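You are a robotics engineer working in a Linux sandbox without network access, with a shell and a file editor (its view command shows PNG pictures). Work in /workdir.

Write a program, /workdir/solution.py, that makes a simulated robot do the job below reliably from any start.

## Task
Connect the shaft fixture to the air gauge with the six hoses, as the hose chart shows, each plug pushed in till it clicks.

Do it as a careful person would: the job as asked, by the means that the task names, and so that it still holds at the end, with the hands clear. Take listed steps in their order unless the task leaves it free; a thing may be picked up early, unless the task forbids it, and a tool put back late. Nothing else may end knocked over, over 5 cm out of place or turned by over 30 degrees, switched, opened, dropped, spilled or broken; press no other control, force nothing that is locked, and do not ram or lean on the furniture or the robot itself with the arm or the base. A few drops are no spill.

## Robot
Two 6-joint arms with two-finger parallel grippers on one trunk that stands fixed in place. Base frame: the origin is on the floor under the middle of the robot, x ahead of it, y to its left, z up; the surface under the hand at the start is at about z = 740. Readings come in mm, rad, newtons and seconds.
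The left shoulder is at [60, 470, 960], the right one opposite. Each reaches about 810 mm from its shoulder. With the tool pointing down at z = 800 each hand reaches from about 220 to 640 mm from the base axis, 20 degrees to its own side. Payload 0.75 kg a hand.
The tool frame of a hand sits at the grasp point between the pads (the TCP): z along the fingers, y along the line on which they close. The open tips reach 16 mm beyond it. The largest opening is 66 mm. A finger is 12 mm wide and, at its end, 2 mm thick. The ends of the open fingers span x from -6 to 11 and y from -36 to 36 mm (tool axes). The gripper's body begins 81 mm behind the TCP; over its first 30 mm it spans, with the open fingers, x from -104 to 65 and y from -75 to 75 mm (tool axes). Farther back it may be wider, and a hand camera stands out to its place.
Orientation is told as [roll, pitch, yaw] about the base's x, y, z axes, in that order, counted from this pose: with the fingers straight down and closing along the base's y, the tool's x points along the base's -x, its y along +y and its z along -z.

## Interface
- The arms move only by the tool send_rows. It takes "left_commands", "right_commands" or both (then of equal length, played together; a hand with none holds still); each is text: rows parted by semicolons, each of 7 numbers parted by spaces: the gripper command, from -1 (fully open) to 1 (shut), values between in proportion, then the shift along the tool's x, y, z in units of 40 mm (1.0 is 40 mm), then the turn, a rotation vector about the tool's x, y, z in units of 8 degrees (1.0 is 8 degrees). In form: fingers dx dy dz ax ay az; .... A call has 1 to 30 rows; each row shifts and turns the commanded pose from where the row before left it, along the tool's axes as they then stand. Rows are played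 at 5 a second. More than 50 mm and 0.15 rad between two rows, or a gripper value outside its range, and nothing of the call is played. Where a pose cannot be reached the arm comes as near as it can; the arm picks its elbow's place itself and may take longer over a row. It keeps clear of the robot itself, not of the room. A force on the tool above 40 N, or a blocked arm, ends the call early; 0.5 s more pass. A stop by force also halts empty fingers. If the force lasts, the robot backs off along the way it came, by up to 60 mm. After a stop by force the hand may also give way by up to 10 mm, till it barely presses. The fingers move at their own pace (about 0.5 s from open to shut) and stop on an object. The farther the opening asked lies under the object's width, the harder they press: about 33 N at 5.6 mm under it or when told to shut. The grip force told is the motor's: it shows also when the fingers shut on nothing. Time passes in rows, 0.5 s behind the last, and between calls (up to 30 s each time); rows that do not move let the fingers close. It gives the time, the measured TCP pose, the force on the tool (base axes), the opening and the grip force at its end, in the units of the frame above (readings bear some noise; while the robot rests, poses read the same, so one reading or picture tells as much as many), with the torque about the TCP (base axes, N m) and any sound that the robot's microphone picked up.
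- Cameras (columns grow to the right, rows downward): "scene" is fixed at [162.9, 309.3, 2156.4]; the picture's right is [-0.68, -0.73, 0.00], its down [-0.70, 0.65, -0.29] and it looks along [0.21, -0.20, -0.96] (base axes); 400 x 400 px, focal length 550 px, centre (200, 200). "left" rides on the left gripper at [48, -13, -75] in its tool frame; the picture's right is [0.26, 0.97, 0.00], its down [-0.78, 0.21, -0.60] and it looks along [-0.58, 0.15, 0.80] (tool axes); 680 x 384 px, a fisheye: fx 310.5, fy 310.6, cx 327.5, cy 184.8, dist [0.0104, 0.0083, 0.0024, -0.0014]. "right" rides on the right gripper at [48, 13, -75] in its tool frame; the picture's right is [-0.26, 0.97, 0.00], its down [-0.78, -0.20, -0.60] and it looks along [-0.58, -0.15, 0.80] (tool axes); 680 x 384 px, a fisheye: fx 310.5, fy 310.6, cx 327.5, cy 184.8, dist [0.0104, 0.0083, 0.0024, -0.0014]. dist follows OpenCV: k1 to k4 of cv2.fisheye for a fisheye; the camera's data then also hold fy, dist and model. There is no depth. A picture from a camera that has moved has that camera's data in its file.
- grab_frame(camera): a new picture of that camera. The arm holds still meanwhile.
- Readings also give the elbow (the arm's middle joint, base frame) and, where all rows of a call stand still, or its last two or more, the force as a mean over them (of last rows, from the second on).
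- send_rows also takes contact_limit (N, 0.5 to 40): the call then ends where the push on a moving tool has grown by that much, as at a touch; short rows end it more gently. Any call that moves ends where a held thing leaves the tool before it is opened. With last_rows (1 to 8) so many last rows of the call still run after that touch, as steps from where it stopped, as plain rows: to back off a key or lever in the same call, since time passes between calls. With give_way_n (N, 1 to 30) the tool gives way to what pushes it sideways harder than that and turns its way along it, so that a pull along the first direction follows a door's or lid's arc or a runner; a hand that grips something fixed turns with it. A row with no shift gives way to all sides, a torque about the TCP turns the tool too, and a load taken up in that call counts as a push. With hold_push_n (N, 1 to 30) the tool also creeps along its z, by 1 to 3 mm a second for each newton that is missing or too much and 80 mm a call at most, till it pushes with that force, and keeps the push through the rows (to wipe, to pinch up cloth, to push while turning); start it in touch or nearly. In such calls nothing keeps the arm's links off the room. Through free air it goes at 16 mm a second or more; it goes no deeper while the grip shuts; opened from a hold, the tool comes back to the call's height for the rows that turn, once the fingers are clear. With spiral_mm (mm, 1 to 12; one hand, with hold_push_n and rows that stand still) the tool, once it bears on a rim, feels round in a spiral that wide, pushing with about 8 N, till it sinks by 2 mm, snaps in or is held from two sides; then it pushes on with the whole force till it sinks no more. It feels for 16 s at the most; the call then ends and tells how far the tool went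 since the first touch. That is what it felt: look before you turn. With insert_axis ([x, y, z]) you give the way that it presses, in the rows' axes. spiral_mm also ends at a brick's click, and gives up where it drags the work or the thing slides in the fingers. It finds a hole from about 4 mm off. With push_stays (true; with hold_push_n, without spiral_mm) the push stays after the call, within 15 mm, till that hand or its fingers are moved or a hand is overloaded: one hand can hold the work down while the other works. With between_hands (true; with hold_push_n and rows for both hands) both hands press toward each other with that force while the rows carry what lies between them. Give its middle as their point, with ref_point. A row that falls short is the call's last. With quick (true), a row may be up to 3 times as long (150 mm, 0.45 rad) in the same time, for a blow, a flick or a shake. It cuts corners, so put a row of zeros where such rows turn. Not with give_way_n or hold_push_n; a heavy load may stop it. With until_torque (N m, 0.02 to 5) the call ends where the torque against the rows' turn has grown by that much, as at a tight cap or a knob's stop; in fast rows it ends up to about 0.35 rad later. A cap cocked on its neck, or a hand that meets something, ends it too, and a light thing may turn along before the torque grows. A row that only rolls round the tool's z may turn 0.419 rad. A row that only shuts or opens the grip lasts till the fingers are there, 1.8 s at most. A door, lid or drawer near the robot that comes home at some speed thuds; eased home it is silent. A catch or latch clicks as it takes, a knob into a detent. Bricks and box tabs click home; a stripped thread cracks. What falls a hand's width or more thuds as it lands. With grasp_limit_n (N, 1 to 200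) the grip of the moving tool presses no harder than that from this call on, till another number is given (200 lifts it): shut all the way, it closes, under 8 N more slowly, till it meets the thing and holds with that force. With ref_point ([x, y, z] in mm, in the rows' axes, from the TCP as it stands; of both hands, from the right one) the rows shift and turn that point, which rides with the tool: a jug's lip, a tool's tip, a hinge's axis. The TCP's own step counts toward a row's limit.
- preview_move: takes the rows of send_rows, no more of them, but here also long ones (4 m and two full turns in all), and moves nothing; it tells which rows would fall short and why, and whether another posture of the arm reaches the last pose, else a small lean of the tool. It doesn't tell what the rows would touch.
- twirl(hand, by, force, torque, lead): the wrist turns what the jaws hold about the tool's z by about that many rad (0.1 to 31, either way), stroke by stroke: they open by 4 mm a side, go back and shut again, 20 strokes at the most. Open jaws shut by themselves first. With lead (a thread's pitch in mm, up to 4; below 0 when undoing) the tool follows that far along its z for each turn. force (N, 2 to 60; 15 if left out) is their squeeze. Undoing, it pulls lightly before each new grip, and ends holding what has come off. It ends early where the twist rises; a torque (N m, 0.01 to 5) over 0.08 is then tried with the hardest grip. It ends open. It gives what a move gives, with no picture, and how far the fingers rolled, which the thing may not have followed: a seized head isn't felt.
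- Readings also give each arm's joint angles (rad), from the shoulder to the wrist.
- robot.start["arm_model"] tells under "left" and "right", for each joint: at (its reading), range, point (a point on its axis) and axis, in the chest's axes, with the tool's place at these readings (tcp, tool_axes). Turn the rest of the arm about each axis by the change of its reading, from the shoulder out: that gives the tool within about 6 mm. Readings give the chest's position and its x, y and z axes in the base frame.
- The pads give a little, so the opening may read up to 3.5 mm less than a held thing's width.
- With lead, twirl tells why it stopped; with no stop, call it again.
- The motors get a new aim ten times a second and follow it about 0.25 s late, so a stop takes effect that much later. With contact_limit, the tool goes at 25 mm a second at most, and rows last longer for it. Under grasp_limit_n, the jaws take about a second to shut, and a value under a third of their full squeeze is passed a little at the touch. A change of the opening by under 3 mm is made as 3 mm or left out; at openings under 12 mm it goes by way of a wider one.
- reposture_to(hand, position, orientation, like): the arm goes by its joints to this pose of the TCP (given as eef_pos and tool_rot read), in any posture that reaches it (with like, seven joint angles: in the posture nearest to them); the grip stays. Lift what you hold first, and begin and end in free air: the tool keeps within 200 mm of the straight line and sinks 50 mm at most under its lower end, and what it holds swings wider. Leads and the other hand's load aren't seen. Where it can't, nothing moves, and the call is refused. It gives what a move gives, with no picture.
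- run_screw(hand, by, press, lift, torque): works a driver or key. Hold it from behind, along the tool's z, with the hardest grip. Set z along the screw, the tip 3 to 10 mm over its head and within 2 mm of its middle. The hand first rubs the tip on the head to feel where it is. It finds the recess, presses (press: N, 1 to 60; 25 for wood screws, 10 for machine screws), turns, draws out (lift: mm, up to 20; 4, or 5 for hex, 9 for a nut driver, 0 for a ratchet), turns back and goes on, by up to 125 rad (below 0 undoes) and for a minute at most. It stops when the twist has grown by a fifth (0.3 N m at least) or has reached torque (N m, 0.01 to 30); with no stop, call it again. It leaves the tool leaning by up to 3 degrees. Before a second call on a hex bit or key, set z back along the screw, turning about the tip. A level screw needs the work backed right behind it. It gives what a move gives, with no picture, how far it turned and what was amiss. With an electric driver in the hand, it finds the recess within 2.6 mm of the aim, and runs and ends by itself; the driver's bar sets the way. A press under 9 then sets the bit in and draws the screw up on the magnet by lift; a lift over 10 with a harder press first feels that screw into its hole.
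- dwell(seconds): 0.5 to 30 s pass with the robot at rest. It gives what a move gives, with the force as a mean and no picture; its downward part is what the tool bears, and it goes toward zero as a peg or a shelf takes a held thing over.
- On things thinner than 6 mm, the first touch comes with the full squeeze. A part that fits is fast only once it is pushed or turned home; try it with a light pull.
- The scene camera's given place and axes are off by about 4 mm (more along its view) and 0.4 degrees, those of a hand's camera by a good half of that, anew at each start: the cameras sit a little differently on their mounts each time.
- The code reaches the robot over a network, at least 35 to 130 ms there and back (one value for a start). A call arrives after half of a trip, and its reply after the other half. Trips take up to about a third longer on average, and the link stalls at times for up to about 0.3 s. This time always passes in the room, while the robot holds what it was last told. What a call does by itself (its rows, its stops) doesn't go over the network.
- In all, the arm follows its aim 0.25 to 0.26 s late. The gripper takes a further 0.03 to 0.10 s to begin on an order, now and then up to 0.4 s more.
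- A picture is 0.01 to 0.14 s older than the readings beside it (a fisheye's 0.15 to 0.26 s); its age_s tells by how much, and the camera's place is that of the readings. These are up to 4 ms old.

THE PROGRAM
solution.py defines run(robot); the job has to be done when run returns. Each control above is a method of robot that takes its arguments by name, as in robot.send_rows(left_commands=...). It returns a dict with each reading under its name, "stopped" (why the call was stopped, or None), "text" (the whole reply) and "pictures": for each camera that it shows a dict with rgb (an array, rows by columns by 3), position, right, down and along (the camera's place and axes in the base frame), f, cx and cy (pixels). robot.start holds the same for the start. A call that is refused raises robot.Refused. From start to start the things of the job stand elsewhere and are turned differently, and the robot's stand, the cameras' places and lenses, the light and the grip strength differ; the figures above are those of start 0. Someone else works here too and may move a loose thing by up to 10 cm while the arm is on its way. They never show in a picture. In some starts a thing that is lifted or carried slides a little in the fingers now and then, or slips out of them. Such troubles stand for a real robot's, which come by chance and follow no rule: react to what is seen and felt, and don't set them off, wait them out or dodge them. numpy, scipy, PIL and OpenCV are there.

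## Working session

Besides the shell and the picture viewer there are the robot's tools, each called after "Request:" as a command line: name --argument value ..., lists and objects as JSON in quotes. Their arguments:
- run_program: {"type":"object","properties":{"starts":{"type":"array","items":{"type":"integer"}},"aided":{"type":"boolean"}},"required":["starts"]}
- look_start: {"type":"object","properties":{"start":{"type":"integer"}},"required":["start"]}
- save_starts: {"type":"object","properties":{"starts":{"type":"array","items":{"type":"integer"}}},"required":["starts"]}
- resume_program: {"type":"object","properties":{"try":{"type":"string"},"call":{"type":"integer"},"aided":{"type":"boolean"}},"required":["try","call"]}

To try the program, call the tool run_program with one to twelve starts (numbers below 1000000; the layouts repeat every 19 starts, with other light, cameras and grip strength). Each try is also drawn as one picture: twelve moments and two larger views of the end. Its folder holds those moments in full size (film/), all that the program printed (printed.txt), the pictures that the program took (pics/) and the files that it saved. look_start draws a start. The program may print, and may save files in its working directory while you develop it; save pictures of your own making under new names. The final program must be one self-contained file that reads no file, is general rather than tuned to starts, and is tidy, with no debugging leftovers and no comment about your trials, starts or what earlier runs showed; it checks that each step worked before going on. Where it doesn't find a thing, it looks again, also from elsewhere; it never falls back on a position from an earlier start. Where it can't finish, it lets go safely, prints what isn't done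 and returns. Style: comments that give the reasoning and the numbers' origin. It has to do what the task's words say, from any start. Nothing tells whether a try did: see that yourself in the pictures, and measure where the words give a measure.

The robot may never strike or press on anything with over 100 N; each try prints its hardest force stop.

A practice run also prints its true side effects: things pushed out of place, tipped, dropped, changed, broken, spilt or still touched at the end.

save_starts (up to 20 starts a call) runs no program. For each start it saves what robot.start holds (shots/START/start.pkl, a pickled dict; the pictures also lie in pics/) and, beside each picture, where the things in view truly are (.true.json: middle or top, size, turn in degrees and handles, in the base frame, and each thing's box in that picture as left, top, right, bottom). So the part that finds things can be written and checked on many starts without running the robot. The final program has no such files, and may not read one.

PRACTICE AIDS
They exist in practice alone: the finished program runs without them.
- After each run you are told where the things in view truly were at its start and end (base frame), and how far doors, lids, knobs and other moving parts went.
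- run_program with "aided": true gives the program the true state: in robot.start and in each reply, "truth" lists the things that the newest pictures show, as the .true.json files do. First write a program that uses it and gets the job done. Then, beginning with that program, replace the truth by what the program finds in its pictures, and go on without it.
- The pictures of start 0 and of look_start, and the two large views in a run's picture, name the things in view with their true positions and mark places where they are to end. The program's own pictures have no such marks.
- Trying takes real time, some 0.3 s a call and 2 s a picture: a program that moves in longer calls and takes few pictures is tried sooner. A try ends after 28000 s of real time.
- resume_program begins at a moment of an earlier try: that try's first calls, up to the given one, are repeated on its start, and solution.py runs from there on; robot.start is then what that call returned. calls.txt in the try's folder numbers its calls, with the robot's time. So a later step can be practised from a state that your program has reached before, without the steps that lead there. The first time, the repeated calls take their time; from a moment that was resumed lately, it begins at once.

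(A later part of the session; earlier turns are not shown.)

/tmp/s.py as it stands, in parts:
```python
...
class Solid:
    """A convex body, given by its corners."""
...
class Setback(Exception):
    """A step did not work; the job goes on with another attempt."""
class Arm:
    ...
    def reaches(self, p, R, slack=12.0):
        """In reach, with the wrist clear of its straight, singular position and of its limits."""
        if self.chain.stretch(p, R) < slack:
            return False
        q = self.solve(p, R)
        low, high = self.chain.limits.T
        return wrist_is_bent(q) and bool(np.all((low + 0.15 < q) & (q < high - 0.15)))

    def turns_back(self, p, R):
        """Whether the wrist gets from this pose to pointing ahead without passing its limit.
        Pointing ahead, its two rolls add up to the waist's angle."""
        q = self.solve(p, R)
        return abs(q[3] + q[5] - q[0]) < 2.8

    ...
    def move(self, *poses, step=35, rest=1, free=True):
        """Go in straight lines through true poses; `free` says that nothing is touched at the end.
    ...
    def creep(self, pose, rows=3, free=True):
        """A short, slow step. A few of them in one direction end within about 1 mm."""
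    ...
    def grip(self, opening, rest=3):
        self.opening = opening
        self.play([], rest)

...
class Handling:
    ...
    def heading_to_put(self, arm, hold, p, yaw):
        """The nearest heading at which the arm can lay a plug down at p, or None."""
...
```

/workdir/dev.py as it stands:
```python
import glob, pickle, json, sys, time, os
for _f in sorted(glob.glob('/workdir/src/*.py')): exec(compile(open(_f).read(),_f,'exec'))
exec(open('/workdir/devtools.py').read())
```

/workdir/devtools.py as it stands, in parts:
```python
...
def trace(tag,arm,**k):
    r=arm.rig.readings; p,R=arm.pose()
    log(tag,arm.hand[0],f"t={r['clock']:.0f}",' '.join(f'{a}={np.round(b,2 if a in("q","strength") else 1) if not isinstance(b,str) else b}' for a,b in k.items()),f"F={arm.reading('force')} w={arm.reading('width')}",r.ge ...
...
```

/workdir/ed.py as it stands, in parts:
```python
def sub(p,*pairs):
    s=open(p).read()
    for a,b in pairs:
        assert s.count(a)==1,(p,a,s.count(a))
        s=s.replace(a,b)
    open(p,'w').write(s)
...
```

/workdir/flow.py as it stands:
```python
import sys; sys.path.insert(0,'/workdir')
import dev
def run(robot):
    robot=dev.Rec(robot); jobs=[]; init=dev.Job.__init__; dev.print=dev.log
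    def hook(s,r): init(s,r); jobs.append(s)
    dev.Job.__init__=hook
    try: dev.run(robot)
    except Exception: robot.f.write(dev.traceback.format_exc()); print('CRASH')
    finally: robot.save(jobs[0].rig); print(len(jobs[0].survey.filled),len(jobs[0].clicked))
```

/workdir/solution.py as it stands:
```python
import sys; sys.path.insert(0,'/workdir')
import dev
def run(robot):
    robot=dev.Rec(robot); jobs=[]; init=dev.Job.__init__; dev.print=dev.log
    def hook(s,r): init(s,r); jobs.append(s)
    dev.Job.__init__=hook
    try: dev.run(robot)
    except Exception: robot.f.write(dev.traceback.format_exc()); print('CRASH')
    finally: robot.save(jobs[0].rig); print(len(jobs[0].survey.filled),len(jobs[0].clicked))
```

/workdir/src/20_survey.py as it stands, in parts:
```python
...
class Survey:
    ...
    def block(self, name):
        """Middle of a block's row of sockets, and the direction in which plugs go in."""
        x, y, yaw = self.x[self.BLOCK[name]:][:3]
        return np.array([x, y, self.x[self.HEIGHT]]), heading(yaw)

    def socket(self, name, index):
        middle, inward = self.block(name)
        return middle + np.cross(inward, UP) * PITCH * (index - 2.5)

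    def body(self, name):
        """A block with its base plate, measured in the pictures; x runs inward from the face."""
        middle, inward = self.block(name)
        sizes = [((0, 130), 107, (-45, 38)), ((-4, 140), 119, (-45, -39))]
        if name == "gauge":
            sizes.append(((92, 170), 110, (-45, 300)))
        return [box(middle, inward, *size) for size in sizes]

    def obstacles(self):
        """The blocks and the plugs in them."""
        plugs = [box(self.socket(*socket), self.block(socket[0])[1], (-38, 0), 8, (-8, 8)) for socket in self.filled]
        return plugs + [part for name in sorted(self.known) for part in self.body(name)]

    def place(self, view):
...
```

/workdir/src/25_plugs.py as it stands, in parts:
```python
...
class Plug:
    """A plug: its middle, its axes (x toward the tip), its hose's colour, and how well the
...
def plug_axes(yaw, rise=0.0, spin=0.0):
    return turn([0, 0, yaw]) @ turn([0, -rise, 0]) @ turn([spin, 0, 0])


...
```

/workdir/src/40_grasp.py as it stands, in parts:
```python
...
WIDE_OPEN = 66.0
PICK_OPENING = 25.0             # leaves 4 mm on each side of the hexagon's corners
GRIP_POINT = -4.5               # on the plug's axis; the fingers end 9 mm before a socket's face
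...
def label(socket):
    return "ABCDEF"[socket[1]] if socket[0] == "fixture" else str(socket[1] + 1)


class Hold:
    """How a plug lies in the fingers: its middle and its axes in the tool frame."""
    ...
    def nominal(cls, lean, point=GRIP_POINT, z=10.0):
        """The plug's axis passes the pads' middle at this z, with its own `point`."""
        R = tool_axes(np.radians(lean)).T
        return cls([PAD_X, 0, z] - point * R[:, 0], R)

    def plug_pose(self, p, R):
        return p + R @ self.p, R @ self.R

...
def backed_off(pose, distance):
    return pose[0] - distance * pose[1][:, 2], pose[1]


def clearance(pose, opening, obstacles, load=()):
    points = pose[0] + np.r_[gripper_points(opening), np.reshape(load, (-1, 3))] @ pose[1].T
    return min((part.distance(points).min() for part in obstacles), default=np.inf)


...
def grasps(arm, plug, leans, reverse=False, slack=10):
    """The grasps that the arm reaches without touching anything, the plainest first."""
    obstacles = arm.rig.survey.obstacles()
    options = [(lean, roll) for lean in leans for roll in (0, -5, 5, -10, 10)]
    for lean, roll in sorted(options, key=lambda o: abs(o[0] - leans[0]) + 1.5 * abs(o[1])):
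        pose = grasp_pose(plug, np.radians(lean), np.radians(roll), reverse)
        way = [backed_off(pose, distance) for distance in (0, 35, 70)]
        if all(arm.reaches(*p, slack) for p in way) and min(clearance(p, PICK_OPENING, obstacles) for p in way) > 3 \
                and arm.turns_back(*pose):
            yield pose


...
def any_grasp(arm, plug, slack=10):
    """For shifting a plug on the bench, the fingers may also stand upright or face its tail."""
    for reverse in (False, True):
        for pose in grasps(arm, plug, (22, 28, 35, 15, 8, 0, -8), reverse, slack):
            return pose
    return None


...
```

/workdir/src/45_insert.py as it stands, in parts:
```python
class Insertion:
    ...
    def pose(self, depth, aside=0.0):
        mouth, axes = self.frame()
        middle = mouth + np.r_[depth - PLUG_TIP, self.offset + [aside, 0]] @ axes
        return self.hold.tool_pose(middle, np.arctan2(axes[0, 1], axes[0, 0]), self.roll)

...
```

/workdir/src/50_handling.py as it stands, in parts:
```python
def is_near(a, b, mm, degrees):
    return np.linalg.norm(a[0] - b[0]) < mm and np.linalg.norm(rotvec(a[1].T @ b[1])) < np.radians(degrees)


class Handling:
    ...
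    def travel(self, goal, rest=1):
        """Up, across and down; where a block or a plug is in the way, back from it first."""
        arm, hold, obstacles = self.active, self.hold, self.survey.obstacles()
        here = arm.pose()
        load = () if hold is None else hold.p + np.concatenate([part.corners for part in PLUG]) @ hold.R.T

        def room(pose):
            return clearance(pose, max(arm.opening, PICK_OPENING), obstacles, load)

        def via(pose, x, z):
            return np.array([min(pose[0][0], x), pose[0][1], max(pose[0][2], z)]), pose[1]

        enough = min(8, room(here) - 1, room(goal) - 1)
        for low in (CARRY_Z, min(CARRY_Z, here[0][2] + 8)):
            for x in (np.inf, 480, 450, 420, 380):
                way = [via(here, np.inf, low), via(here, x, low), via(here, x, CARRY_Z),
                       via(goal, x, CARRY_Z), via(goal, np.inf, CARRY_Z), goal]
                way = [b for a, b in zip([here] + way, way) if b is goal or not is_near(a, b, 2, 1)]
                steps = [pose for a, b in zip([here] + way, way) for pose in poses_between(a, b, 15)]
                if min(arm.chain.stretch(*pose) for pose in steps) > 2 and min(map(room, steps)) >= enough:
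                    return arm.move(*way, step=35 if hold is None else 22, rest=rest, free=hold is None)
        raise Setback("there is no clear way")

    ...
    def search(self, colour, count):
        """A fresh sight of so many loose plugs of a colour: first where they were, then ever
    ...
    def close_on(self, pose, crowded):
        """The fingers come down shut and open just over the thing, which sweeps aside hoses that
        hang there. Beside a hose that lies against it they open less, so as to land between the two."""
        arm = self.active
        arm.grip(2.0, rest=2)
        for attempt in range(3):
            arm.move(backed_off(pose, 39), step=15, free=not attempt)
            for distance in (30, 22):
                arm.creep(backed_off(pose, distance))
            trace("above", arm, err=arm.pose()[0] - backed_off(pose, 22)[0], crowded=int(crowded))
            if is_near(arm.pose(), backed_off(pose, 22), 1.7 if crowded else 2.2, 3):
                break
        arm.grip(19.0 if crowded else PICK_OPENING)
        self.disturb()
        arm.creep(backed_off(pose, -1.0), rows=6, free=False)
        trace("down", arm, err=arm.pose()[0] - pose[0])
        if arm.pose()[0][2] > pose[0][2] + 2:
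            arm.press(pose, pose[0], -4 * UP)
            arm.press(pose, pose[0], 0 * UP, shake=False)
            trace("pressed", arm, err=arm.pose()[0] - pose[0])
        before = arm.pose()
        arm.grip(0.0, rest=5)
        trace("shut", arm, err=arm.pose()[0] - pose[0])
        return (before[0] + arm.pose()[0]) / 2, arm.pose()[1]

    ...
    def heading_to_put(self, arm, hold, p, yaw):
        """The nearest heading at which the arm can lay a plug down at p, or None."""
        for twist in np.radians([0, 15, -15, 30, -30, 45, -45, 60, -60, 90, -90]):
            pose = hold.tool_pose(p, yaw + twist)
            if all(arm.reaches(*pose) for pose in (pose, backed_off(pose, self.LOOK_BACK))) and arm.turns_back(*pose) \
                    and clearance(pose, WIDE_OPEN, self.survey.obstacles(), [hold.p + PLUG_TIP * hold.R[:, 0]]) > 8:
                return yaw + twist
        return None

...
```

```bash
cd /workdir && cat ed.py && python - <<'EOF'
from ed import *
sub('src/20_survey.py','''        """The blocks and the plugs in them."""
        plugs = [box(self.socket(*socket), self.block(socket[0])[1], (-38, 0), 8, (-8, 8)) for socket in self.filled]
        return plugs + [part for name in sorted(self.known) for part in self.body(name)]
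''','''        """The blocks, and the plugs in them with the first 20 mm of hose, which hardly gives way."""
        mouths = [(self.socket(*socket), self.block(socket[0])[1]) for socket in self.filled]
        plugs = [Solid([*box(mouth, inward, (-38, 0), 8, (-8, 8)).corners, mouth - 58 * inward]) for mouth, inward in mouths]
        return plugs + [part for name in sorted(self.known) for part in self.body(name)]
''')
sub('src/40_grasp.py','''        way = [backed_off(pose, distance) for distance in (0, 35, 70)]
        if all(arm.reaches(*p, slack) for p in way) and min(clearance(p, PICK_OPENING, obstacles) for p in way) > 3 \\
                and arm.turns_back(*pose):
            yield pose
''','''        way = [(backed_off(pose, distance), opening)
               for distance, opening in ((0, PICK_OPENING), (22, SHUT), (35, PICK_OPENING), (45, SHUT), (70, PICK_OPENING))]
        if all(arm.reaches(*p, slack) for p, _ in way[::2]) and arm.turns_back(*pose) \\
                and all(clearance(p, opening, obstacles) > 3 for p, opening in way):
            yield pose
''')
sub('src/40_grasp.py','''PICK_OPENING = 25.0 ''','''SHUT = 2.0                      # the fingers all but touch, and do not press
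PICK_OPENING = 25.0 ''')
sub('src/50_handling.py','''        arm.grip(2.0, rest=2)
        for attempt in range(3):
            arm.move(backed_off(pose, 39), step=15, free=not attempt)
            for distance in (30, 22):
                arm.creep(backed_off(pose, distance))
            trace("above", arm, err=arm.pose()[0] - backed_off(pose, 22)[0], crowded=int(crowded))
''','''        arm.grip(SHUT, rest=2)
        for attempt in range(3):
            arm.move(backed_off(pose, 39), step=15, free=not attempt)
            for distance in (30, 22):
                arm.creep(backed_off(pose, distance))
            trace("above", arm, err=arm.pose()[0] - backed_off(pose, 22)[0], crowded=int(crowded))
            # In free air the first try ends within 6 mm, and later ones nearer.
            if not is_near(arm.pose(), backed_off(pose, 22), 12 - 3 * attempt, 8):
                raise Setback("something is in the fingers' way")
''')
sub('src/50_handling.py','''            if all(arm.reaches(*pose) for pose in (pose, backed_off(pose, self.LOOK_BACK))) and arm.turns_back(*pose) \\
                    and clearance(pose, WIDE_OPEN, self.survey.obstacles(), [hold.p + PLUG_TIP * hold.R[:, 0]]) > 8:
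                return yaw + twist
''','''            if all(arm.reaches(*pose) for pose in (pose, backed_off(pose, self.LOOK_BACK))) and arm.turns_back(*pose) \\
                    and all(clearance((pose[0] + rise * UP, pose[1]), WIDE_OPEN, obstacles, load) > 9 for rise in (0, 20, 38)):
                return yaw + twist
''')
sub('src/50_handling.py','''        """The nearest heading at which the arm can lay a plug down at p, or None."""
''','''        """The nearest heading at which the arm can lay a plug down at p, or None."""
        obstacles, load = self.survey.obstacles(), hold.corners()
''')
sub('src/50_handling.py','''        load = () if hold is None else hold.p + np.concatenate([part.corners for part in PLUG]) @ hold.R.T
''','''        load = () if hold is None else hold.corners()
''')
sub('src/40_grasp.py','''    def plug_pose(self, p, R):
''','''    def corners(self):
        return self.p + np.concatenate([part.corners for part in PLUG]) @ self.R.T

    def plug_pose(self, p, R):
''')
EOF
cat > t62.py <<'EOF'
from dev import *
import re
# with the new obstacles: which of the earlier successful grasps would now be refused?
n=0
for d in sorted(glob.glob('/workdir/runs/028*')):
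    if not os.path.exists(d+'/rec.pkl'): continue
    cks=sorted(int(os.path.basename(f)[2:-4]) for f in glob.glob(d+'/ck*.pkl'))
    L=open(d+'/out.txt').read().split('\n')
    for i,l in enumerate(L):
        m=re.match(r'\[(\d+)\] grasp \[(.*?)\] (\S+) (\S+)',l)
        if not m: continue
        c=int(m[1]); P=Plug(np.array(m[2].split(),float),plug_axes(np.radians(float(m[3])),np.radians(float(m[4]))),'red')
        job=pickle.load(open(f'{d}/ck{max(k for k in cks if k<c)}.pkl','rb'))
        h=re.search(r' (?:above) (\w)',L[i+1])[1]; arm=job.rig.arms['left' if h=='l' else 'right']
        n+=1
        if next(grasps(arm,P,(25,28,22,32,19,16)),None) is None: print(d[-2:],c,P.p,m[3],'any' if any_grasp(arm,P) else 'NONE',[x.split()[1] for x in L[i:i+9] if x])
print(n)
EOF
python t62.py
```

```text
def sub(p,*pairs):
    s=open(p).read()
    for a,b in pairs:
        assert s.count(a)==1,(p,a,s.count(a))
        s=s.replace(a,b)
    open(p,'w').write(s)
def between(p,a,b,new):
    s=open(p).read(); i=s.index(a); j=s.index(b,i) if b else len(s); open(p,'w').write(s[:i]+new+s[j:])
39 255 [406.2  -6.2 747.2] 72 any ['grasp', 'above', 'above', 'down', 'shut', 'put', 'scan', '=====', 'scan']
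45 277 [416.4  26.1 747. ] -39 any ['grasp', 'above', 'down', 'pressed', 'shut', 'put', 'scan', '=====', 'note']
47 249 [426.2 -22.7 747.2] 64 any ['grasp', 'above', 'down', 'shut', 'put', 'scan', '=====', 'scan', 'note']
50 593 [366.9  40.  747.4] -50 any ['grasp', 'above', 'above', 'down', 'shut', 'put', 'scan', '=====', 'note']
149Traceback (most recent call last):
  File "<stdin>", line 2, in <module>
  File "/workdir/ed.py", line 3, in sub
    for a,b in pairs:
        ^^^
ValueError: too many values to unpack (expected 2)
```

```bash
cd /workdir && cat >> ed.py <<'EOF'
def rep(p,a,b): sub(p,(a,b))
EOF
python - <<'EOF'
from ed import *
rep('src/20_survey.py','''        """The blocks and the plugs in them."""
        plugs = [box(self.socket(*socket), self.block(socket[0])[1], (-38, 0), 8, (-8, 8)) for socket in self.filled]
        return plugs + [part for name in sorted(self.known) for part in self.body(name)]
''','''        """The blocks, and the plugs in them with the first 20 mm of hose, which hardly gives way."""
        mouths = [(self.socket(*socket), self.block(socket[0])[1]) for socket in self.filled]
        plugs = [Solid([*box(mouth, inward, (-38, 0), 8, (-8, 8)).corners, mouth - 58 * inward]) for mouth, inward in mouths]
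        return plugs + [part for name in sorted(self.known) for part in self.body(name)]
''')
rep('src/40_grasp.py','''        way = [backed_off(pose, distance) for distance in (0, 35, 70)]
        if all(arm.reaches(*p, slack) for p in way) and min(clearance(p, PICK_OPENING, obstacles) for p in way) > 3 \\
                and arm.turns_back(*pose):
            yield pose
''','''        way = [(backed_off(pose, distance), opening)
               for distance, opening in ((0, PICK_OPENING), (22, SHUT), (35, PICK_OPENING), (45, SHUT), (70, PICK_OPENING))]
        if all(arm.reaches(*p, slack) for p, _ in way[::2]) and arm.turns_back(*pose) \\
                and all(clearance(p, opening, obstacles) > 3 for p, opening in way):
            yield pose
''')
rep('src/40_grasp.py','''PICK_OPENING = 25.0 ''','''SHUT = 2.0                      # the fingers all but touch, and do not press
PICK_OPENING = 25.0 ''')
rep('src/50_handling.py','''        arm.grip(2.0, rest=2)
        for attempt in range(3):
            arm.move(backed_off(pose, 39), step=15, free=not attempt)
            for distance in (30, 22):
                arm.creep(backed_off(pose, distance))
            trace("above", arm, err=arm.pose()[0] - backed_off(pose, 22)[0], crowded=int(crowded))
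''','''        arm.grip(SHUT, rest=2)
        for attempt in range(3):
            arm.move(backed_off(pose, 39), step=15, free=not attempt)
            for distance in (30, 22):
                arm.creep(backed_off(pose, distance))
            trace("above", arm, err=arm.pose()[0] - backed_off(pose, 22)[0], crowded=int(crowded))
            # In free air the first try ends within 6 mm, and later ones nearer.
            if not is_near(arm.pose(), backed_off(pose, 22), 12 - 3 * attempt, 8):
                raise Setback("something is in the fingers' way")
''')
rep('src/50_handling.py','''            if all(arm.reaches(*pose) for pose in (pose, backed_off(pose, self.LOOK_BACK))) and arm.turns_back(*pose) \\
                    and clearance(pose, WIDE_OPEN, self.survey.obstacles(), [hold.p + PLUG_TIP * hold.R[:, 0]]) > 8:
                return yaw + twist
''','''            if all(arm.reaches(*pose) for pose in (pose, backed_off(pose, self.LOOK_BACK))) and arm.turns_back(*pose) \\
                    and all(clearance((pose[0] + rise * UP, pose[1]), WIDE_OPEN, obstacles, load) > 9 for rise in (0, 20, 38)):
                return yaw + twist
''')
rep('src/50_handling.py','''        """The nearest heading at which the arm can lay a plug down at p, or None."""
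''','''        """The nearest heading at which the arm can lay a plug down at p, or None."""
        obstacles, load = self.survey.obstacles(), hold.corners()
''')
rep('src/50_handling.py','''        load = () if hold is None else hold.p + np.concatenate([part.corners for part in PLUG]) @ hold.R.T
''','''        load = () if hold is None else hold.corners()
''')
rep('src/40_grasp.py','''    def plug_pose(self, p, R):
''','''    def corners(self):
        return self.p + np.concatenate([part.corners for part in PLUG]) @ self.R.T

    def plug_pose(self, p, R):
''')
EOF
time python t62.py; cat t49.py; cat /tmp/sm/sm.py
```

```text
39 255 [406.2  -6.2 747.2] 72 any ['grasp', 'above', 'above', 'down', 'shut', 'put', 'scan', '=====', 'scan']
41 396 [ 492.4 -115.   751. ] -5 any ['grasp', 'above', 'down', 'pressed', 'shut', 'wide', 'hold', 'inspect', 'colour']
45 277 [416.4  26.1 747. ] -39 any ['grasp', 'above', 'down', 'pressed', 'shut', 'put', 'scan', '=====', 'note']
47 249 [426.2 -22.7 747.2] 64 any ['grasp', 'above', 'down', 'shut', 'put', 'scan', '=====', 'scan', 'note']
50 367 [511.6 -54.3 747.2] -22 NONE ['grasp', 'above', 'above', 'above', 'down', 'pressed', 'shut', 'Setback:', 'Setback']
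50 399 [512.6 -54.8 747. ] -22 NONE ['grasp', 'above', 'above', 'above', 'Setback:', '=====', 'scan', 'scan', 'scan']
50 593 [366.9  40.  747.4] -50 any ['grasp', 'above', 'above', 'down', 'shut', 'put', 'scan', '=====', 'note']
149
import dev
from dev import *
os.chdir('/tmp/sm')
def hook(cls,name,after):
    f=getattr(cls,name)
    def g(*a,**k):
        r=f(*a,**k); after(r,*a); return r
    setattr(cls,name,g)
def misses(S):
    out=[]
    for v,seen in S.sightings:
        S.place(v); out.append(f"{v.hand[0]}{seen[0][0][0]}{len(seen)}:{np.sqrt((S._linearise(v,seen)[2]**2).mean()):.1f}")
    return ' '.join(out)
if __name__=='__main__':
  for run in sys.argv[1:]:
    robot=Rec(None,run); dev.print=dev.log; job=Job(robot)
    try: job.prepare()
    except (SystemExit,Setback) as e: print(e)
    S=job.survey
    print(run,[a.blocks for a in job.arms],list(S.anchors),{label(s):''.join(a.hand[0] for a in job.takers(s)) for s in itertools.product(S.BLOCK,range(6))}); print(misses(S))
import sys; sys.path.insert(0,'/workdir')
import dev
from dev import *
robot=Rec(None,'022_start34'); dev.print=dev.log
try: dev.run(robot)
except SystemExit as e: print(e)
real	0m2.223s
user	0m2.370s
sys	0m0.028s
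```

```bash
cd /workdir && cat > t63.py <<'EOF'
from dev import *
job=pickle.load(open('runs/028_start37/ck364.pkl','rb')) if os.path.exists('runs/028_start37/ck364.pkl') else pickle.load(open(sorted(glob.glob('runs/028_start37/ck3*.pkl'))[-2],'rb'))
arm=job.arms[1]; print([label(s) for s in job.survey.filled])
for p in ((474,-50),(460,-50),(440,-50),(474,-100),(425,35)):
    t=time.time(); print(p,job.heading_to_put(arm,Hold.nominal(25),np.array([*p,747.]),-0.1),round(time.time()-t,2))
EOF
python t63.py; cp flow.py solution.py
```

```text
['B', '1', 'A', '2', 'F', '5', 'E']
(474, -50) None 0.02
(460, -50) None 0.02
(440, -50) 0.1617993877991494 0.01
(474, -100) None 0.02
(425, 35) 0.1617993877991494 0.01
```

Request:
run_program --starts '[35,38,40,42,43,44,46,48,50,51,53,55]'

```text
start 35: the program ran to its end; ended at 1204 s after 657 calls; force stops 0; side effects: none; picture: runs/029_start35/film.png
truly, at the start (base frame, mm): red air hose middle [283.0, 63.0, 744.0]; red hose plug middle [401.0, 119.0, 747.0], turned 119.0 degrees; red hose plug middle [416.0, 65.0, 747.0], turned 170.0 degrees; blue air hose middle [273.0, -102.0, 743.0]; blue hose plug middle [397.0, -148.0, 747.0], turned 157.0 degrees; blue hose plug middle [367.0, -195.0, 747.0], turned 143.0 degrees; yellow air hose middle [358.0, 164.0, 743.0]; yellow hose plug middle [480.0, 216.0, 747.0], turned -169.0 degrees; yellow hose plug middle [490.0, 161.0, 747.0], turned -168.0 degrees; green air hose middle [298.0, -396.0, 743.0]; green hose plug middle [431.0, -376.0, 747.0], turned -165.0 degrees; green hose plug middle [422.0, -430.0, 747.0], turned -175.0 degrees; black air hose middle [288.0, 12.0, 745.0]; black hose plug middle [415.0, -22.0, 747.0], turned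 -35.0 degrees; black hose plug middle [391.0, -72.0, 747.0], turned -159.0 degrees; white air hose middle [318.0, -272.0, 743.0]
truly, at the end (base frame, mm): red air hose middle [421.0, -34.0, 765.0]; red hose plug middle [524.0, 112.0, 785.0], turned 139.0 degrees; red hose plug middle [524.0, -177.0, 785.0], turned -57.0 degrees; blue air hose middle [422.0, -74.0, 766.0]; blue hose plug middle [523.0, 79.0, 785.0], turned -168.0 degrees; blue hose plug middle [523.0, -143.0, 784.0], turned -110.0 degrees; yellow air hose middle [418.0, -101.0, 770.0]; yellow hose plug middle [524.0, 44.0, 785.0], turned 94.0 degrees; yellow hose plug middle [523.0, -245.0, 785.0], turned 91.0 degrees; green air hose middle [424.0, -100.0, 775.0]; green hose plug middle [522.0, -211.0, 785.0], turned 153.0 degrees; green hose plug middle [523.0, 10.0, 785.0], turned -86.0 degrees; black air hose middle [421.0, -169.0, 768.0]; black hose plug middle [524.0, -24.0, 785.0], turned -96.0 degrees; black hose plug middle [523.0, -313.0, 785.0], turned 89.0 degrees; white air hose middle [407.0, -170.0, 764.0]
12 12

start 38: the program ran to its end; ended at 1237 s after 675 calls; force stops 0; side effects: none; picture: runs/029_start38/film.png
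truly, at the start (base frame, mm): red air hose middle [270.0, 98.0, 743.0]; red hose plug middle [402.0, 96.0, 747.0], turned 176.0 degrees; red hose plug middle [389.0, 42.0, 747.0], turned 162.0 degrees; blue air hose middle [292.0, -97.0, 747.0]; blue hose plug middle [425.0, -127.0, 747.0], turned -23.0 degrees; blue hose plug middle [393.0, -174.0, 747.0], turned 98.0 degrees; yellow air hose middle [427.0, 235.0, 743.0]; yellow hose plug middle [551.0, 281.0, 747.0], turned -171.0 degrees; yellow hose plug middle [559.0, 225.0, 747.0], turned -172.0 degrees; green air hose middle [428.0, -361.0, 743.0]; green hose plug middle [557.0, -391.0, 747.0], turned 159.0 degrees; green hose plug middle [533.0, -442.0, 747.0], turned 145.0 degrees; black air hose middle [338.0, -85.0, 744.0]; black hose plug middle [446.0, -9.0, 747.0], turned 123.0 degrees; black hose plug middle [469.0, -61.0, 747.0], turned 134.0 degrees; white air hose middle [331.0, -269.0, 743.0]
truly, at the end (base frame, mm): red air hose middle [433.0, -59.0, 769.0]; red hose plug middle [524.0, -178.0, 785.0], turned -133.0 degrees; blue air hose middle [412.0, -37.0, 761.0]; blue hose plug middle [524.0, 79.0, 784.0], turned 109.0 degrees; blue hose plug middle [523.0, -143.0, 785.0], turned -147.0 degrees; yellow air hose middle [418.0, -101.0, 772.0]; yellow hose plug middle [524.0, 45.0, 785.0], turned 91.0 degrees; yellow hose plug middle [523.0, -245.0, 785.0], turned 89.0 degrees; green air hose middle [420.0, -103.0, 783.0]; green hose plug middle [524.0, -211.0, 785.0], turned 90.0 degrees; green hose plug middle [524.0, 11.0, 785.0], turned -86.0 degrees; black air hose middle [429.0, -151.0, 766.0]; black hose plug middle [523.0, -23.0, 785.0], turned -97.0 degrees; black hose plug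 middle [523.0, -313.0, 785.0], turned 91.0 degrees; white air hose middle [411.0, -165.0, 762.0]; white hose plug middle [524.0, -57.0, 785.0], turned -146.0 degrees
12 12

start 40: the program ran to its end; ended at 1036 s after 588 calls; force stops 0; side effects: none; picture: runs/029_start40/film.png
truly, at the start (base frame, mm): red air hose middle [325.0, 101.0, 745.0]; red hose plug middle [459.0, 111.0, 747.0], turned 111.0 degrees; red hose plug middle [447.0, 53.0, 747.0], turned 54.0 degrees; blue air hose middle [348.0, -110.0, 743.0]; blue hose plug middle [480.0, -115.0, 747.0], turned 175.0 degrees; blue hose plug middle [466.0, -169.0, 747.0], turned 162.0 degrees; yellow air hose middle [358.0, 245.0, 743.0]; yellow hose plug middle [486.0, 279.0, 747.0], turned -176.0 degrees; yellow hose plug middle [489.0, 223.0, 747.0], turned -177.0 degrees; green air hose middle [450.0, -510.0, 743.0]; green hose plug middle [554.0, -428.0, 747.0], turned -145.0 degrees; green hose plug middle [578.0, -478.0, 747.0], turned -160.0 degrees; black air hose middle [357.0, 23.0, 743.0]; black hose plug middle [484.0, -13.0, 747.0], turned 143.0 degrees; black hose plug middle [459.0, -63.0, 747.0], turned 140.0 degrees; white air hose middle [297.0, -227.0, 743.0]
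truly, at the end (base frame, mm): red air hose middle [429.0, -56.0, 768.0]; red hose plug middle [523.0, 112.0, 785.0], turned 100.0 degrees; red hose plug middle [524.0, -177.0, 785.0], turned -162.0 degrees; blue air hose middle [408.0, -37.0, 762.0]; blue hose plug middle [523.0, 78.0, 785.0], turned 100.0 degrees; blue hose plug middle [524.0, -143.0, 785.0], turned 106.0 degrees; yellow air hose middle [418.0, -100.0, 767.0]; yellow hose plug middle [523.0, 44.0, 785.0], turned 92.0 degrees; yellow hose plug middle [523.0, -245.0, 785.0], turned -120.0 degrees; green air hose middle [423.0, -101.0, 777.0]; green hose plug middle [523.0, -211.0, 785.0], turned 73.0 degrees; green hose plug middle [523.0, 10.0, 785.0], turned -93.0 degrees; black air hose middle [429.0, -150.0, 767.0]; black hose plug middle [524.0, -24.0, 785.0], turned 92.0 degrees; black hose plug middle [524.0, -313.0, 785.0], turned 95.0 degrees; white air hose middle [407.0, -167.0, 767.0]
12 12

start 42: the program ran to its end; ended at 1069 s after 604 calls; force stops 0; side effects: none; picture: runs/029_start42/film.png
truly, at the start (base frame, mm): red air hose middle [362.0, 144.0, 745.0]; red hose plug middle [481.0, 94.0, 747.0], turned -111.0 degrees; red hose plug middle [453.0, 46.0, 747.0], turned -152.0 degrees; blue air hose middle [280.0, -197.0, 744.0]; blue hose plug middle [390.0, -125.0, 747.0], turned -120.0 degrees; blue hose plug middle [411.0, -174.0, 747.0], turned 19.0 degrees; yellow air hose middle [310.0, 248.0, 745.0]; yellow hose plug middle [444.0, 235.0, 747.0], turned 89.0 degrees; yellow hose plug middle [422.0, 187.0, 747.0], turned 112.0 degrees; green air hose middle [403.0, -530.0, 743.0]; green hose plug middle [496.0, -435.0, 747.0],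 turned -138.0 degrees; green hose plug middle [526.0, -482.0, 747.0], turned -153.0 degrees; black air hose middle [335.0, -68.0, 743.0]; black hose plug middle [460.0, -65.0, 747.0], turned -173.0 degrees; black hose plug middle [460.0, -121.0, 747.0], turned 110.0 degrees; white air hose middle [315.0, -238.0, 744.0]
truly, at the end (base frame, mm): red air hose middle [432.0, -26.0, 763.0]; red hose plug middle [524.0, 113.0, 785.0], turned 113.0 degrees; red hose plug middle [524.0, -177.0, 785.0], turned 91.0 degrees; blue air hose middle [421.0, -42.0, 763.0]; blue hose plug middle [523.0, 78.0, 785.0], turned -172.0 degrees; blue hose plug middle [524.0, -143.0, 785.0], turned 171.0 degrees; yellow air hose middle [420.0, -92.0, 769.0]; yellow hose plug middle [524.0, 45.0, 785.0], turned 89.0 degrees; yellow hose plug middle [524.0, -245.0, 785.0], turned -121.0 degrees; green air hose middle [424.0, -100.0, 772.0]; green hose plug middle [523.0, -211.0, 785.0], turned -87.0 degrees; green hose plug middle [523.0, 11.0, 786.0], turned -85.0 degrees; black air hose middle [421.0, -157.0, 763.0]; black hose plug middle [523.0, -24.0, 785.0], turned -90.0 degrees; black hose plug middle [523.0, -313.0, 785.0], turned -68.0 degrees; white air hose middle [411.0, -161.0, 763.0]
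12 12

start 43: the program ran to its end; ended at 1139 s after 624 calls; force stops 0; side effects: none; picture: runs/029_start43/film.png
truly, at the start (base frame, mm): red air hose middle [405.0, 187.0, 744.0]; red hose plug middle [531.0, 228.0, 747.0], turned 131.0 degrees; red hose plug middle [536.0, 173.0, 747.0], turned 166.0 degrees; blue air hose middle [282.0, -189.0, 745.0]; blue hose plug middle [392.0, -115.0, 747.0], turned 27.0 degrees; blue hose plug middle [407.0, -154.0, 747.0], turned 26.0 degrees; yellow air hose middle [294.0, 136.0, 743.0]; yellow hose plug middle [414.0, 190.0, 747.0], turned -147.0 degrees; yellow hose plug middle [426.0, 136.0, 747.0], turned -166.0 degrees; green air hose middle [304.0, -437.0, 743.0]; green hose plug middle [426.0, -386.0, 747.0], turned -161.0 degrees; green hose plug middle [436.0, -441.0, 747.0], turned -176.0 degrees; black air hose middle [359.0, 31.0, 743.0]; black hose plug middle [487.0, 65.0, 747.0], turned -169.0 degrees; black hose plug middle [489.0, 9.0, 747.0], turned 176.0 degrees; white air hose middle [350.0, -191.0, 744.0]
truly, at the end (base frame, mm): red air hose middle [419.0, -31.0, 767.0]; red hose plug middle [524.0, 112.0, 785.0], turned 110.0 degrees; red hose plug middle [523.0, -177.0, 785.0], turned -179.0 degrees; blue air hose middle [421.0, -33.0, 763.0]; blue hose plug middle [524.0, 78.0, 785.0], turned 108.0 degrees; blue hose plug middle [524.0, -143.0, 785.0], turned -142.0 degrees; yellow air hose middle [418.0, -100.0, 771.0]; yellow hose plug middle [524.0, 44.0, 785.0], turned 96.0 degrees; yellow hose plug middle [524.0, -245.0, 785.0], turned 100.0 degrees; green air hose middle [425.0, -100.0, 776.0]; green hose plug middle [524.0, -211.0, 785.0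], turned -91.0 degrees; green hose plug middle [523.0, 10.0, 785.0], turned -81.0 degrees; black air hose middle [418.0, -167.0, 768.0]; black hose plug middle [524.0, -24.0, 785.0], turned -93.0 degrees; black hose plug middle [523.0, -313.0, 785.0], turned 90.0 degrees; white air hose middle [410.0, -158.0, 762.0]
12 12

start 44: the program ran to its end; ended at 1528 s after 858 calls; force stops 0; side effects: none; picture: runs/029_start44/film.png
truly, at the start (base frame, mm): red air hose middle [311.0, 128.0, 743.0]; red hose plug middle [445.0, 135.0, 747.0], turned -93.0 degrees; red hose plug middle [431.0, 80.0, 747.0], turned 157.0 degrees; blue air hose middle [361.0, -232.0, 743.0]; blue hose plug middle [464.0, -150.0, 747.0], turned -144.0 degrees; blue hose plug middle [489.0, -201.0, 747.0], turned -158.0 degrees; yellow air hose middle [417.0, 200.0, 743.0]; yellow hose plug middle [514.0, 282.0, 747.0], turned -125.0 degrees; yellow hose plug middle [548.0, 237.0, 747.0], turned -135.0 degrees; green air hose middle [370.0, -480.0, 743.0]; green hose plug middle [482.0, -409.0, 747.0], turned -151.0 degrees; green hose plug middle [501.0, -462.0, 747.0], turned -167.0 degrees; black air hose middle [331.0, 33.0, 743.0]; black hose plug middle [462.0, 25.0, 747.0], turned -179.0 degrees; white air hose middle [306.0, -368.0, 743.0]; white hose plug middle [405.0, -280.0, 747.0], turned -142.0 degrees
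truly, at the end (base frame, mm): red air hose middle [424.0, -26.0, 762.0]; red hose plug middle [523.0, -177.0, 785.0], turned -96.0 degrees; red hose plug middle [523.0, 113.0, 786.0], turned -92.0 degrees; blue air hose middle [414.0, -21.0, 759.0]; blue hose plug middle [523.0, 79.0, 785.0], turned -92.0 degrees; blue hose plug middle [523.0, -143.0, 784.0], turned 92.0 degrees; yellow air hose middle [420.0, -94.0, 773.0]; yellow hose plug middle [524.0, 44.0, 785.0], turned 97.0 degrees; yellow hose plug middle [524.0, -245.0, 785.0], turned 72.0 degrees; green air hose middle [417.0, -105.0, 779.0]; green hose plug middle [523.0, -211.0, 785.0], turned 89.0 degrees; green hose plug middle [524.0, 10.0, 785.0], turned -88.0 degrees; black air hose middle [453.0, -164.0, 776.0]; black hose plug middle [522.0, -24.0, 785.0], turned -88.0 degrees; black hose plug middle [523.0, -313.0, 785.0], turned -91.0 degrees; white air hose middle [408.0, -169.0, 761.0]
12 12

start 46: the program ran to its end; ended at 1189 s after 645 calls; force stops 0; side effects: none; picture: runs/029_start46/film.png
truly, at the start (base frame, mm): red air hose middle [325.0, 95.0, 746.0]; red hose plug middle [451.0, 122.0, 747.0], turned 149.0 degrees; red hose plug middle [457.0, 65.0, 747.0], turned 131.0 degrees; blue air hose middle [291.0, -96.0, 743.0]; blue hose plug middle [420.0, -130.0, 747.0], turned 178.0 degrees; blue hose plug middle [393.0, -180.0, 747.0], turned 151.0 degrees; yellow air hose middle [289.0, 115.0, 744.0]; yellow hose plug middle [375.0, 207.0, 747.0], turned 142.0 degrees; yellow hose plug middle [416.0, 167.0, 747.0], turned 31.0 degrees; green air hose middle [314.0, -439.0, 743.0]; green hose plug middle [437.0, -391.0, 747.0], turned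 -163.0 degrees; green hose plug middle [446.0, -447.0, 747.0], turned -178.0 degrees; black air hose middle [356.0, -14.0, 743.0]; black hose plug middle [485.0, 14.0, 747.0], turned -169.0 degrees; black hose plug middle [487.0, -42.0, 747.0], turned 175.0 degrees; white air hose middle [283.0, -318.0, 743.0]
truly, at the end (base frame, mm): red air hose middle [421.0, -45.0, 762.0]; red hose plug middle [524.0, 112.0, 785.0], turned 133.0 degrees; red hose plug middle [524.0, -177.0, 785.0], turned 90.0 degrees; blue air hose middle [409.0, -43.0, 763.0]; blue hose plug middle [523.0, 78.0, 785.0], turned -173.0 degrees; blue hose plug middle [524.0, -143.0, 785.0], turned -122.0 degrees; yellow air hose middle [422.0, -99.0, 773.0]; yellow hose plug middle [522.0, -245.0, 785.0], turned -109.0 degrees; yellow hose plug middle [523.0, 44.0, 785.0], turned 90.0 degrees; green air hose middle [424.0, -101.0, 775.0]; green hose plug middle [524.0, -211.0, 785.0], turned -90.0 degrees; green hose plug middle [523.0, 10.0, 785.0], turned -84.0 degrees; black air hose middle [419.0, -163.0, 767.0]; black hose plug middle [523.0, -23.0, 785.0], turned -92.0 degrees; black hose plug middle [523.0, -313.0, 785.0], turned -62.0 degrees; white air hose middle [407.0, -171.0, 763.0]
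12 12

start 48: the program ran to its end; ended at 1884 s after 1050 calls; force stops 0; side effects: none; picture: runs/029_start48/film.png
truly, at the start (base frame, mm): red air hose middle [299.0, 34.0, 746.0]; red hose plug middle [417.0, 103.0, 747.0], turned 18.0 degrees; red hose plug middle [426.0, 46.0, 747.0], turned 23.0 degrees; blue air hose middle [276.0, -209.0, 746.0]; blue hose plug middle [375.0, -120.0, 747.0], turned 29.0 degrees; blue hose plug middle [405.0, -176.0, 747.0], turned 26.0 degrees; yellow air hose middle [362.0, 208.0, 743.0]; yellow hose plug middle [484.0, 258.0, 747.0], turned -169.0 degrees; yellow hose plug middle [494.0, 203.0, 747.0], turned -170.0 degrees; green air hose middle [387.0, -482.0, 743.0]; black air hose middle [332.0, 44.0, 745.0]; black hose plug middle [451.0, -12.0, 747.0], turned 139.0 degrees; black hose plug middle [418.0, -56.0, 747.0], turned 69.0 degrees; white air hose middle [335.0, -213.0, 744.0]; white hose plug middle [464.0, -244.0, 747.0], turned 75.0 degrees; white hose plug middle [439.0, -294.0, 747.0], turned 76.0 degrees
truly, at the end (base frame, mm): red air hose middle [435.0, -60.0, 769.0]; red hose plug middle [524.0, -177.0, 786.0], turned 75.0 degrees; blue air hose middle [445.0, -72.0, 768.0]; blue hose plug middle [524.0, 79.0, 785.0], turned 92.0 degrees; blue hose plug middle [524.0, -143.0, 784.0], turned 133.0 degrees; yellow air hose middle [428.0, -91.0, 770.0]; yellow hose plug middle [524.0, 45.0, 785.0], turned 99.0 degrees; yellow hose plug middle [524.0, -245.0, 785.0], turned 117.0 degrees; green air hose middle [429.0, -96.0, 772.0]; green hose plug middle [523.0, -211.0, 785.0], turned -91.0 degrees; green hose plug middle [524.0, 11.0, 785.0], turned -90.0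 degrees; black air hose middle [439.0, -140.0, 766.0]; black hose plug middle [524.0, -23.0, 785.0], turned 97.0 degrees; black hose plug middle [523.0, -313.0, 785.0], turned 100.0 degrees; white air hose middle [451.0, -153.0, 770.0]; white hose plug middle [524.0, -57.0, 785.0], turned -89.0 degrees
12 12

start 50: the program ran to its end; ended at 1321 s after 733 calls; force stops 0; side effects: none; picture: runs/029_start50/film.png
truly, at the start (base frame, mm): red air hose middle [339.0, 138.0, 743.0]; red hose plug middle [466.0, 101.0, 747.0], turned 160.0 degrees; red hose plug middle [439.0, 52.0, 747.0], turned 147.0 degrees; blue air hose middle [285.0, -137.0, 747.0]; blue hose plug middle [424.0, -117.0, 747.0], turned 5.0 degrees; blue hose plug middle [401.0, -178.0, 748.0], turned 8.0 degrees; yellow air hose middle [404.0, 254.0, 743.0]; yellow hose plug middle [533.0, 285.0, 747.0], turned -178.0 degrees; yellow hose plug middle [534.0, 229.0, 747.0], turned -179.0 degrees; green air hose middle [447.0, -360.0, 743.0]; green hose plug middle [575.0, -396.0, 747.0], turned 160.0 degrees; green hose plug middle [548.0, -445.0, 747.0], turned 147.0 degrees; black air hose middle [361.0, -127.0, 746.0]; black hose plug middle [478.0, -65.0, 747.0], turned -78.0 degrees; black hose plug middle [493.0, -120.0, 747.0], turned -89.0 degrees; white air hose middle [320.0, -168.0, 748.0]
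truly, at the end (base frame, mm): red air hose middle [426.0, -22.0, 760.0]; red hose plug middle [524.0, 113.0, 785.0], turned -119.0 degrees; red hose plug middle [523.0, -177.0, 785.0], turned 140.0 degrees; blue air hose middle [452.0, -61.0, 776.0]; blue hose plug middle [523.0, 78.0, 785.0], turned 93.0 degrees; blue hose plug middle [523.0, -143.0, 784.0], turned 145.0 degrees; yellow air hose middle [429.0, -117.0, 768.0]; yellow hose plug middle [523.0, 44.0, 785.0], turned -107.0 degrees; yellow hose plug middle [523.0, -245.0, 785.0], turned 168.0 degrees; green air hose middle [420.0, -103.0, 781.0]; green hose plug middle [524.0, -211.0, 785.0], turned 89.0 degrees; green hose plug middle [523.0, 10.0, 786.0], turned -82.0 degrees; black air hose middle [450.0, -144.0, 781.0]; black hose plug middle [524.0, -24.0, 785.0], turned 93.0 degrees; black hose plug middle [524.0, -312.0, 785.0], turned 88.0 degrees; white air hose middle [409.0, -165.0, 760.0]
12 12

start 51: the program ran to its end; ended at 1118 s after 632 calls; force stops 0; side effects: none; picture: runs/029_start51/film.png
truly, at the start (base frame, mm): red air hose middle [298.0, 108.0, 743.0]; red hose plug middle [427.0, 133.0, 747.0], turned -173.0 degrees; red hose plug middle [426.0, 77.0, 747.0], turned 174.0 degrees; blue air hose middle [307.0, -145.0, 743.0]; blue hose plug middle [439.0, -142.0, 747.0], turned 179.0 degrees; blue hose plug middle [428.0, -197.0, 747.0], turned 165.0 degrees; yellow air hose middle [357.0, 267.0, 743.0]; yellow hose plug middle [488.0, 283.0, 747.0], turned 176.0 degrees; yellow hose plug middle [483.0, 227.0, 747.0], turned 174.0 degrees; green air hose middle [380.0, -447.0, 743.0]; green hose plug middle [485.0, -366.0, 747.0],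 turned -146.0 degrees; green hose plug middle [509.0, -416.0, 747.0], turned -161.0 degrees; black air hose middle [341.0, 1.0, 743.0]; black hose plug middle [470.0, 27.0, 747.0], turned -172.0 degrees; black hose plug middle [469.0, -29.0, 747.0], turned 172.0 degrees; white air hose middle [311.0, -332.0, 743.0]
truly, at the end (base frame, mm): red air hose middle [420.0, -34.0, 763.0]; red hose plug middle [523.0, 112.0, 785.0], turned 104.0 degrees; red hose plug middle [524.0, -177.0, 785.0], turned 151.0 degrees; blue air hose middle [408.0, -31.0, 761.0]; blue hose plug middle [523.0, 79.0, 785.0], turned 93.0 degrees; blue hose plug middle [523.0, -143.0, 785.0], turned -165.0 degrees; yellow air hose middle [418.0, -102.0, 770.0]; yellow hose plug middle [524.0, 44.0, 785.0], turned 93.0 degrees; yellow hose plug middle [524.0, -245.0, 785.0], turned 89.0 degrees; green air hose middle [424.0, -100.0, 774.0]; green hose plug middle [524.0, -211.0, 785.0], turned -84.0 degrees; green hose plug middle [524.0, 11.0, 785.0], turned -87.0 degrees; black air hose middle [419.0, -161.0, 767.0]; black hose plug middle [523.0, -24.0, 785.0], turned 94.0 degrees; black hose plug middle [524.0, -313.0, 785.0], turned -93.0 degrees; white air hose middle [407.0, -169.0, 762.0]
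12 12

start 53: the program ran to its end; ended at 1261 s after 707 calls; force stops 0; side effects: none; picture: runs/029_start53/film.png
truly, at the start (base frame, mm): red air hose middle [363.0, 134.0, 743.0]; red hose plug middle [489.0, 91.0, 747.0], turned 163.0 degrees; red hose plug middle [458.0, 44.0, 747.0], turned 152.0 degrees; blue air hose middle [305.0, -155.0, 743.0]; blue hose plug middle [437.0, -152.0, 747.0], turned 179.0 degrees; blue hose plug middle [426.0, -207.0, 747.0], turned 165.0 degrees; yellow air hose middle [421.0, 224.0, 743.0]; yellow hose plug middle [547.0, 260.0, 747.0], turned 180.0 degrees; yellow hose plug middle [552.0, 204.0, 747.0], turned -172.0 degrees; green air hose middle [339.0, -477.0, 743.0]; green hose plug middle [442.0, -394.0, 747.0], turned -145.0 degrees; green hose plug middle [467.0, -444.0, 747.0], turned -160.0 degrees; black air hose middle [341.0, -32.0, 743.0]; black hose plug middle [470.0, -3.0, 747.0], turned -171.0 degrees; black hose plug middle [470.0, -59.0, 747.0], turned 174.0 degrees; white air hose middle [351.0, -269.0, 743.0]
truly, at the end (base frame, mm): red air hose middle [423.0, -43.0, 764.0]; red hose plug middle [523.0, 112.0, 785.0], turned 93.0 degrees; red hose plug middle [524.0, -177.0, 785.0], turned -107.0 degrees; blue air hose middle [412.0, -41.0, 761.0]; blue hose plug middle [524.0, 78.0, 785.0], turned 93.0 degrees; blue hose plug middle [524.0, -143.0, 785.0], turned -116.0 degrees; yellow air hose middle [421.0, -88.0, 767.0]; yellow hose plug middle [523.0, 45.0, 785.0], turned 100.0 degrees; yellow hose plug middle [523.0, -245.0, 785.0], turned -115.0 degrees; green air hose middle [417.0, -104.0, 779.0]; green hose plug middle [523.0, -211.0, 785.0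], turned 90.0 degrees; green hose plug middle [523.0, 11.0, 785.0], turned -90.0 degrees; black air hose middle [419.0, -161.0, 766.0]; black hose plug middle [523.0, -24.0, 785.0], turned -98.0 degrees; black hose plug middle [522.0, -313.0, 785.0], turned -103.0 degrees; white air hose middle [410.0, -167.0, 761.0]
12 12

start 55: the program ran to its end; ended at 1331 s after 768 calls; force stops 0; side effects: none; picture: runs/029_start55/film.png
truly, at the start (base frame, mm): red air hose middle [282.0, 108.0, 743.0]; red hose plug middle [413.0, 110.0, 747.0], turned 178.0 degrees; red hose plug middle [403.0, 55.0, 747.0], turned 164.0 degrees; blue air hose middle [298.0, -111.0, 743.0]; blue hose plug middle [430.0, -125.0, 747.0], turned 171.0 degrees; blue hose plug middle [412.0, -179.0, 747.0], turned 157.0 degrees; yellow air hose middle [372.0, 279.0, 743.0]; yellow hose plug middle [499.0, 242.0, 747.0], turned 152.0 degrees; yellow hose plug middle [472.0, 193.0, 747.0], turned 151.0 degrees; green air hose middle [359.0, -378.0, 743.0]; green hose plug middle [487.0, -412.0, 747.0], turned 161.0 degrees; green hose plug middle [461.0, -462.0, 747.0], turned 146.0 degrees; black air hose middle [302.0, -22.0, 743.0]; black hose plug middle [433.0, -2.0, 747.0], turned -175.0 degrees; black hose plug middle [430.0, -58.0, 747.0], turned 170.0 degrees; white air hose middle [328.0, -270.0, 743.0]
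truly, at the end (base frame, mm): red air hose middle [420.0, -32.0, 762.0]; red hose plug middle [524.0, 112.0, 785.0], turned 99.0 degrees; red hose plug middle [523.0, -177.0, 785.0], turned -168.0 degrees; blue air hose middle [456.0, -64.0, 764.0]; blue hose plug middle [524.0, 79.0, 785.0], turned -104.0 degrees; blue hose plug middle [523.0, -143.0, 784.0], turned 120.0 degrees; yellow air hose middle [418.0, -101.0, 770.0]; yellow hose plug middle [523.0, 44.0, 785.0], turned 95.0 degrees; yellow hose plug middle [524.0, -245.0, 785.0], turned 110.0 degrees; green air hose middle [425.0, -99.0, 775.0]; green hose plug middle [524.0, -211.0, 785.0], turned -91.0 degrees; green hose plug middle [524.0, 10.0, 785.0], turned -87.0 degrees; black air hose middle [418.0, -162.0, 767.0]; black hose plug middle [523.0, -24.0, 784.0], turned -96.0 degrees; black hose plug middle [523.0, -313.0, 785.0], turned 59.0 degrees; white air hose middle [409.0, -174.0, 761.0]
12 12
```

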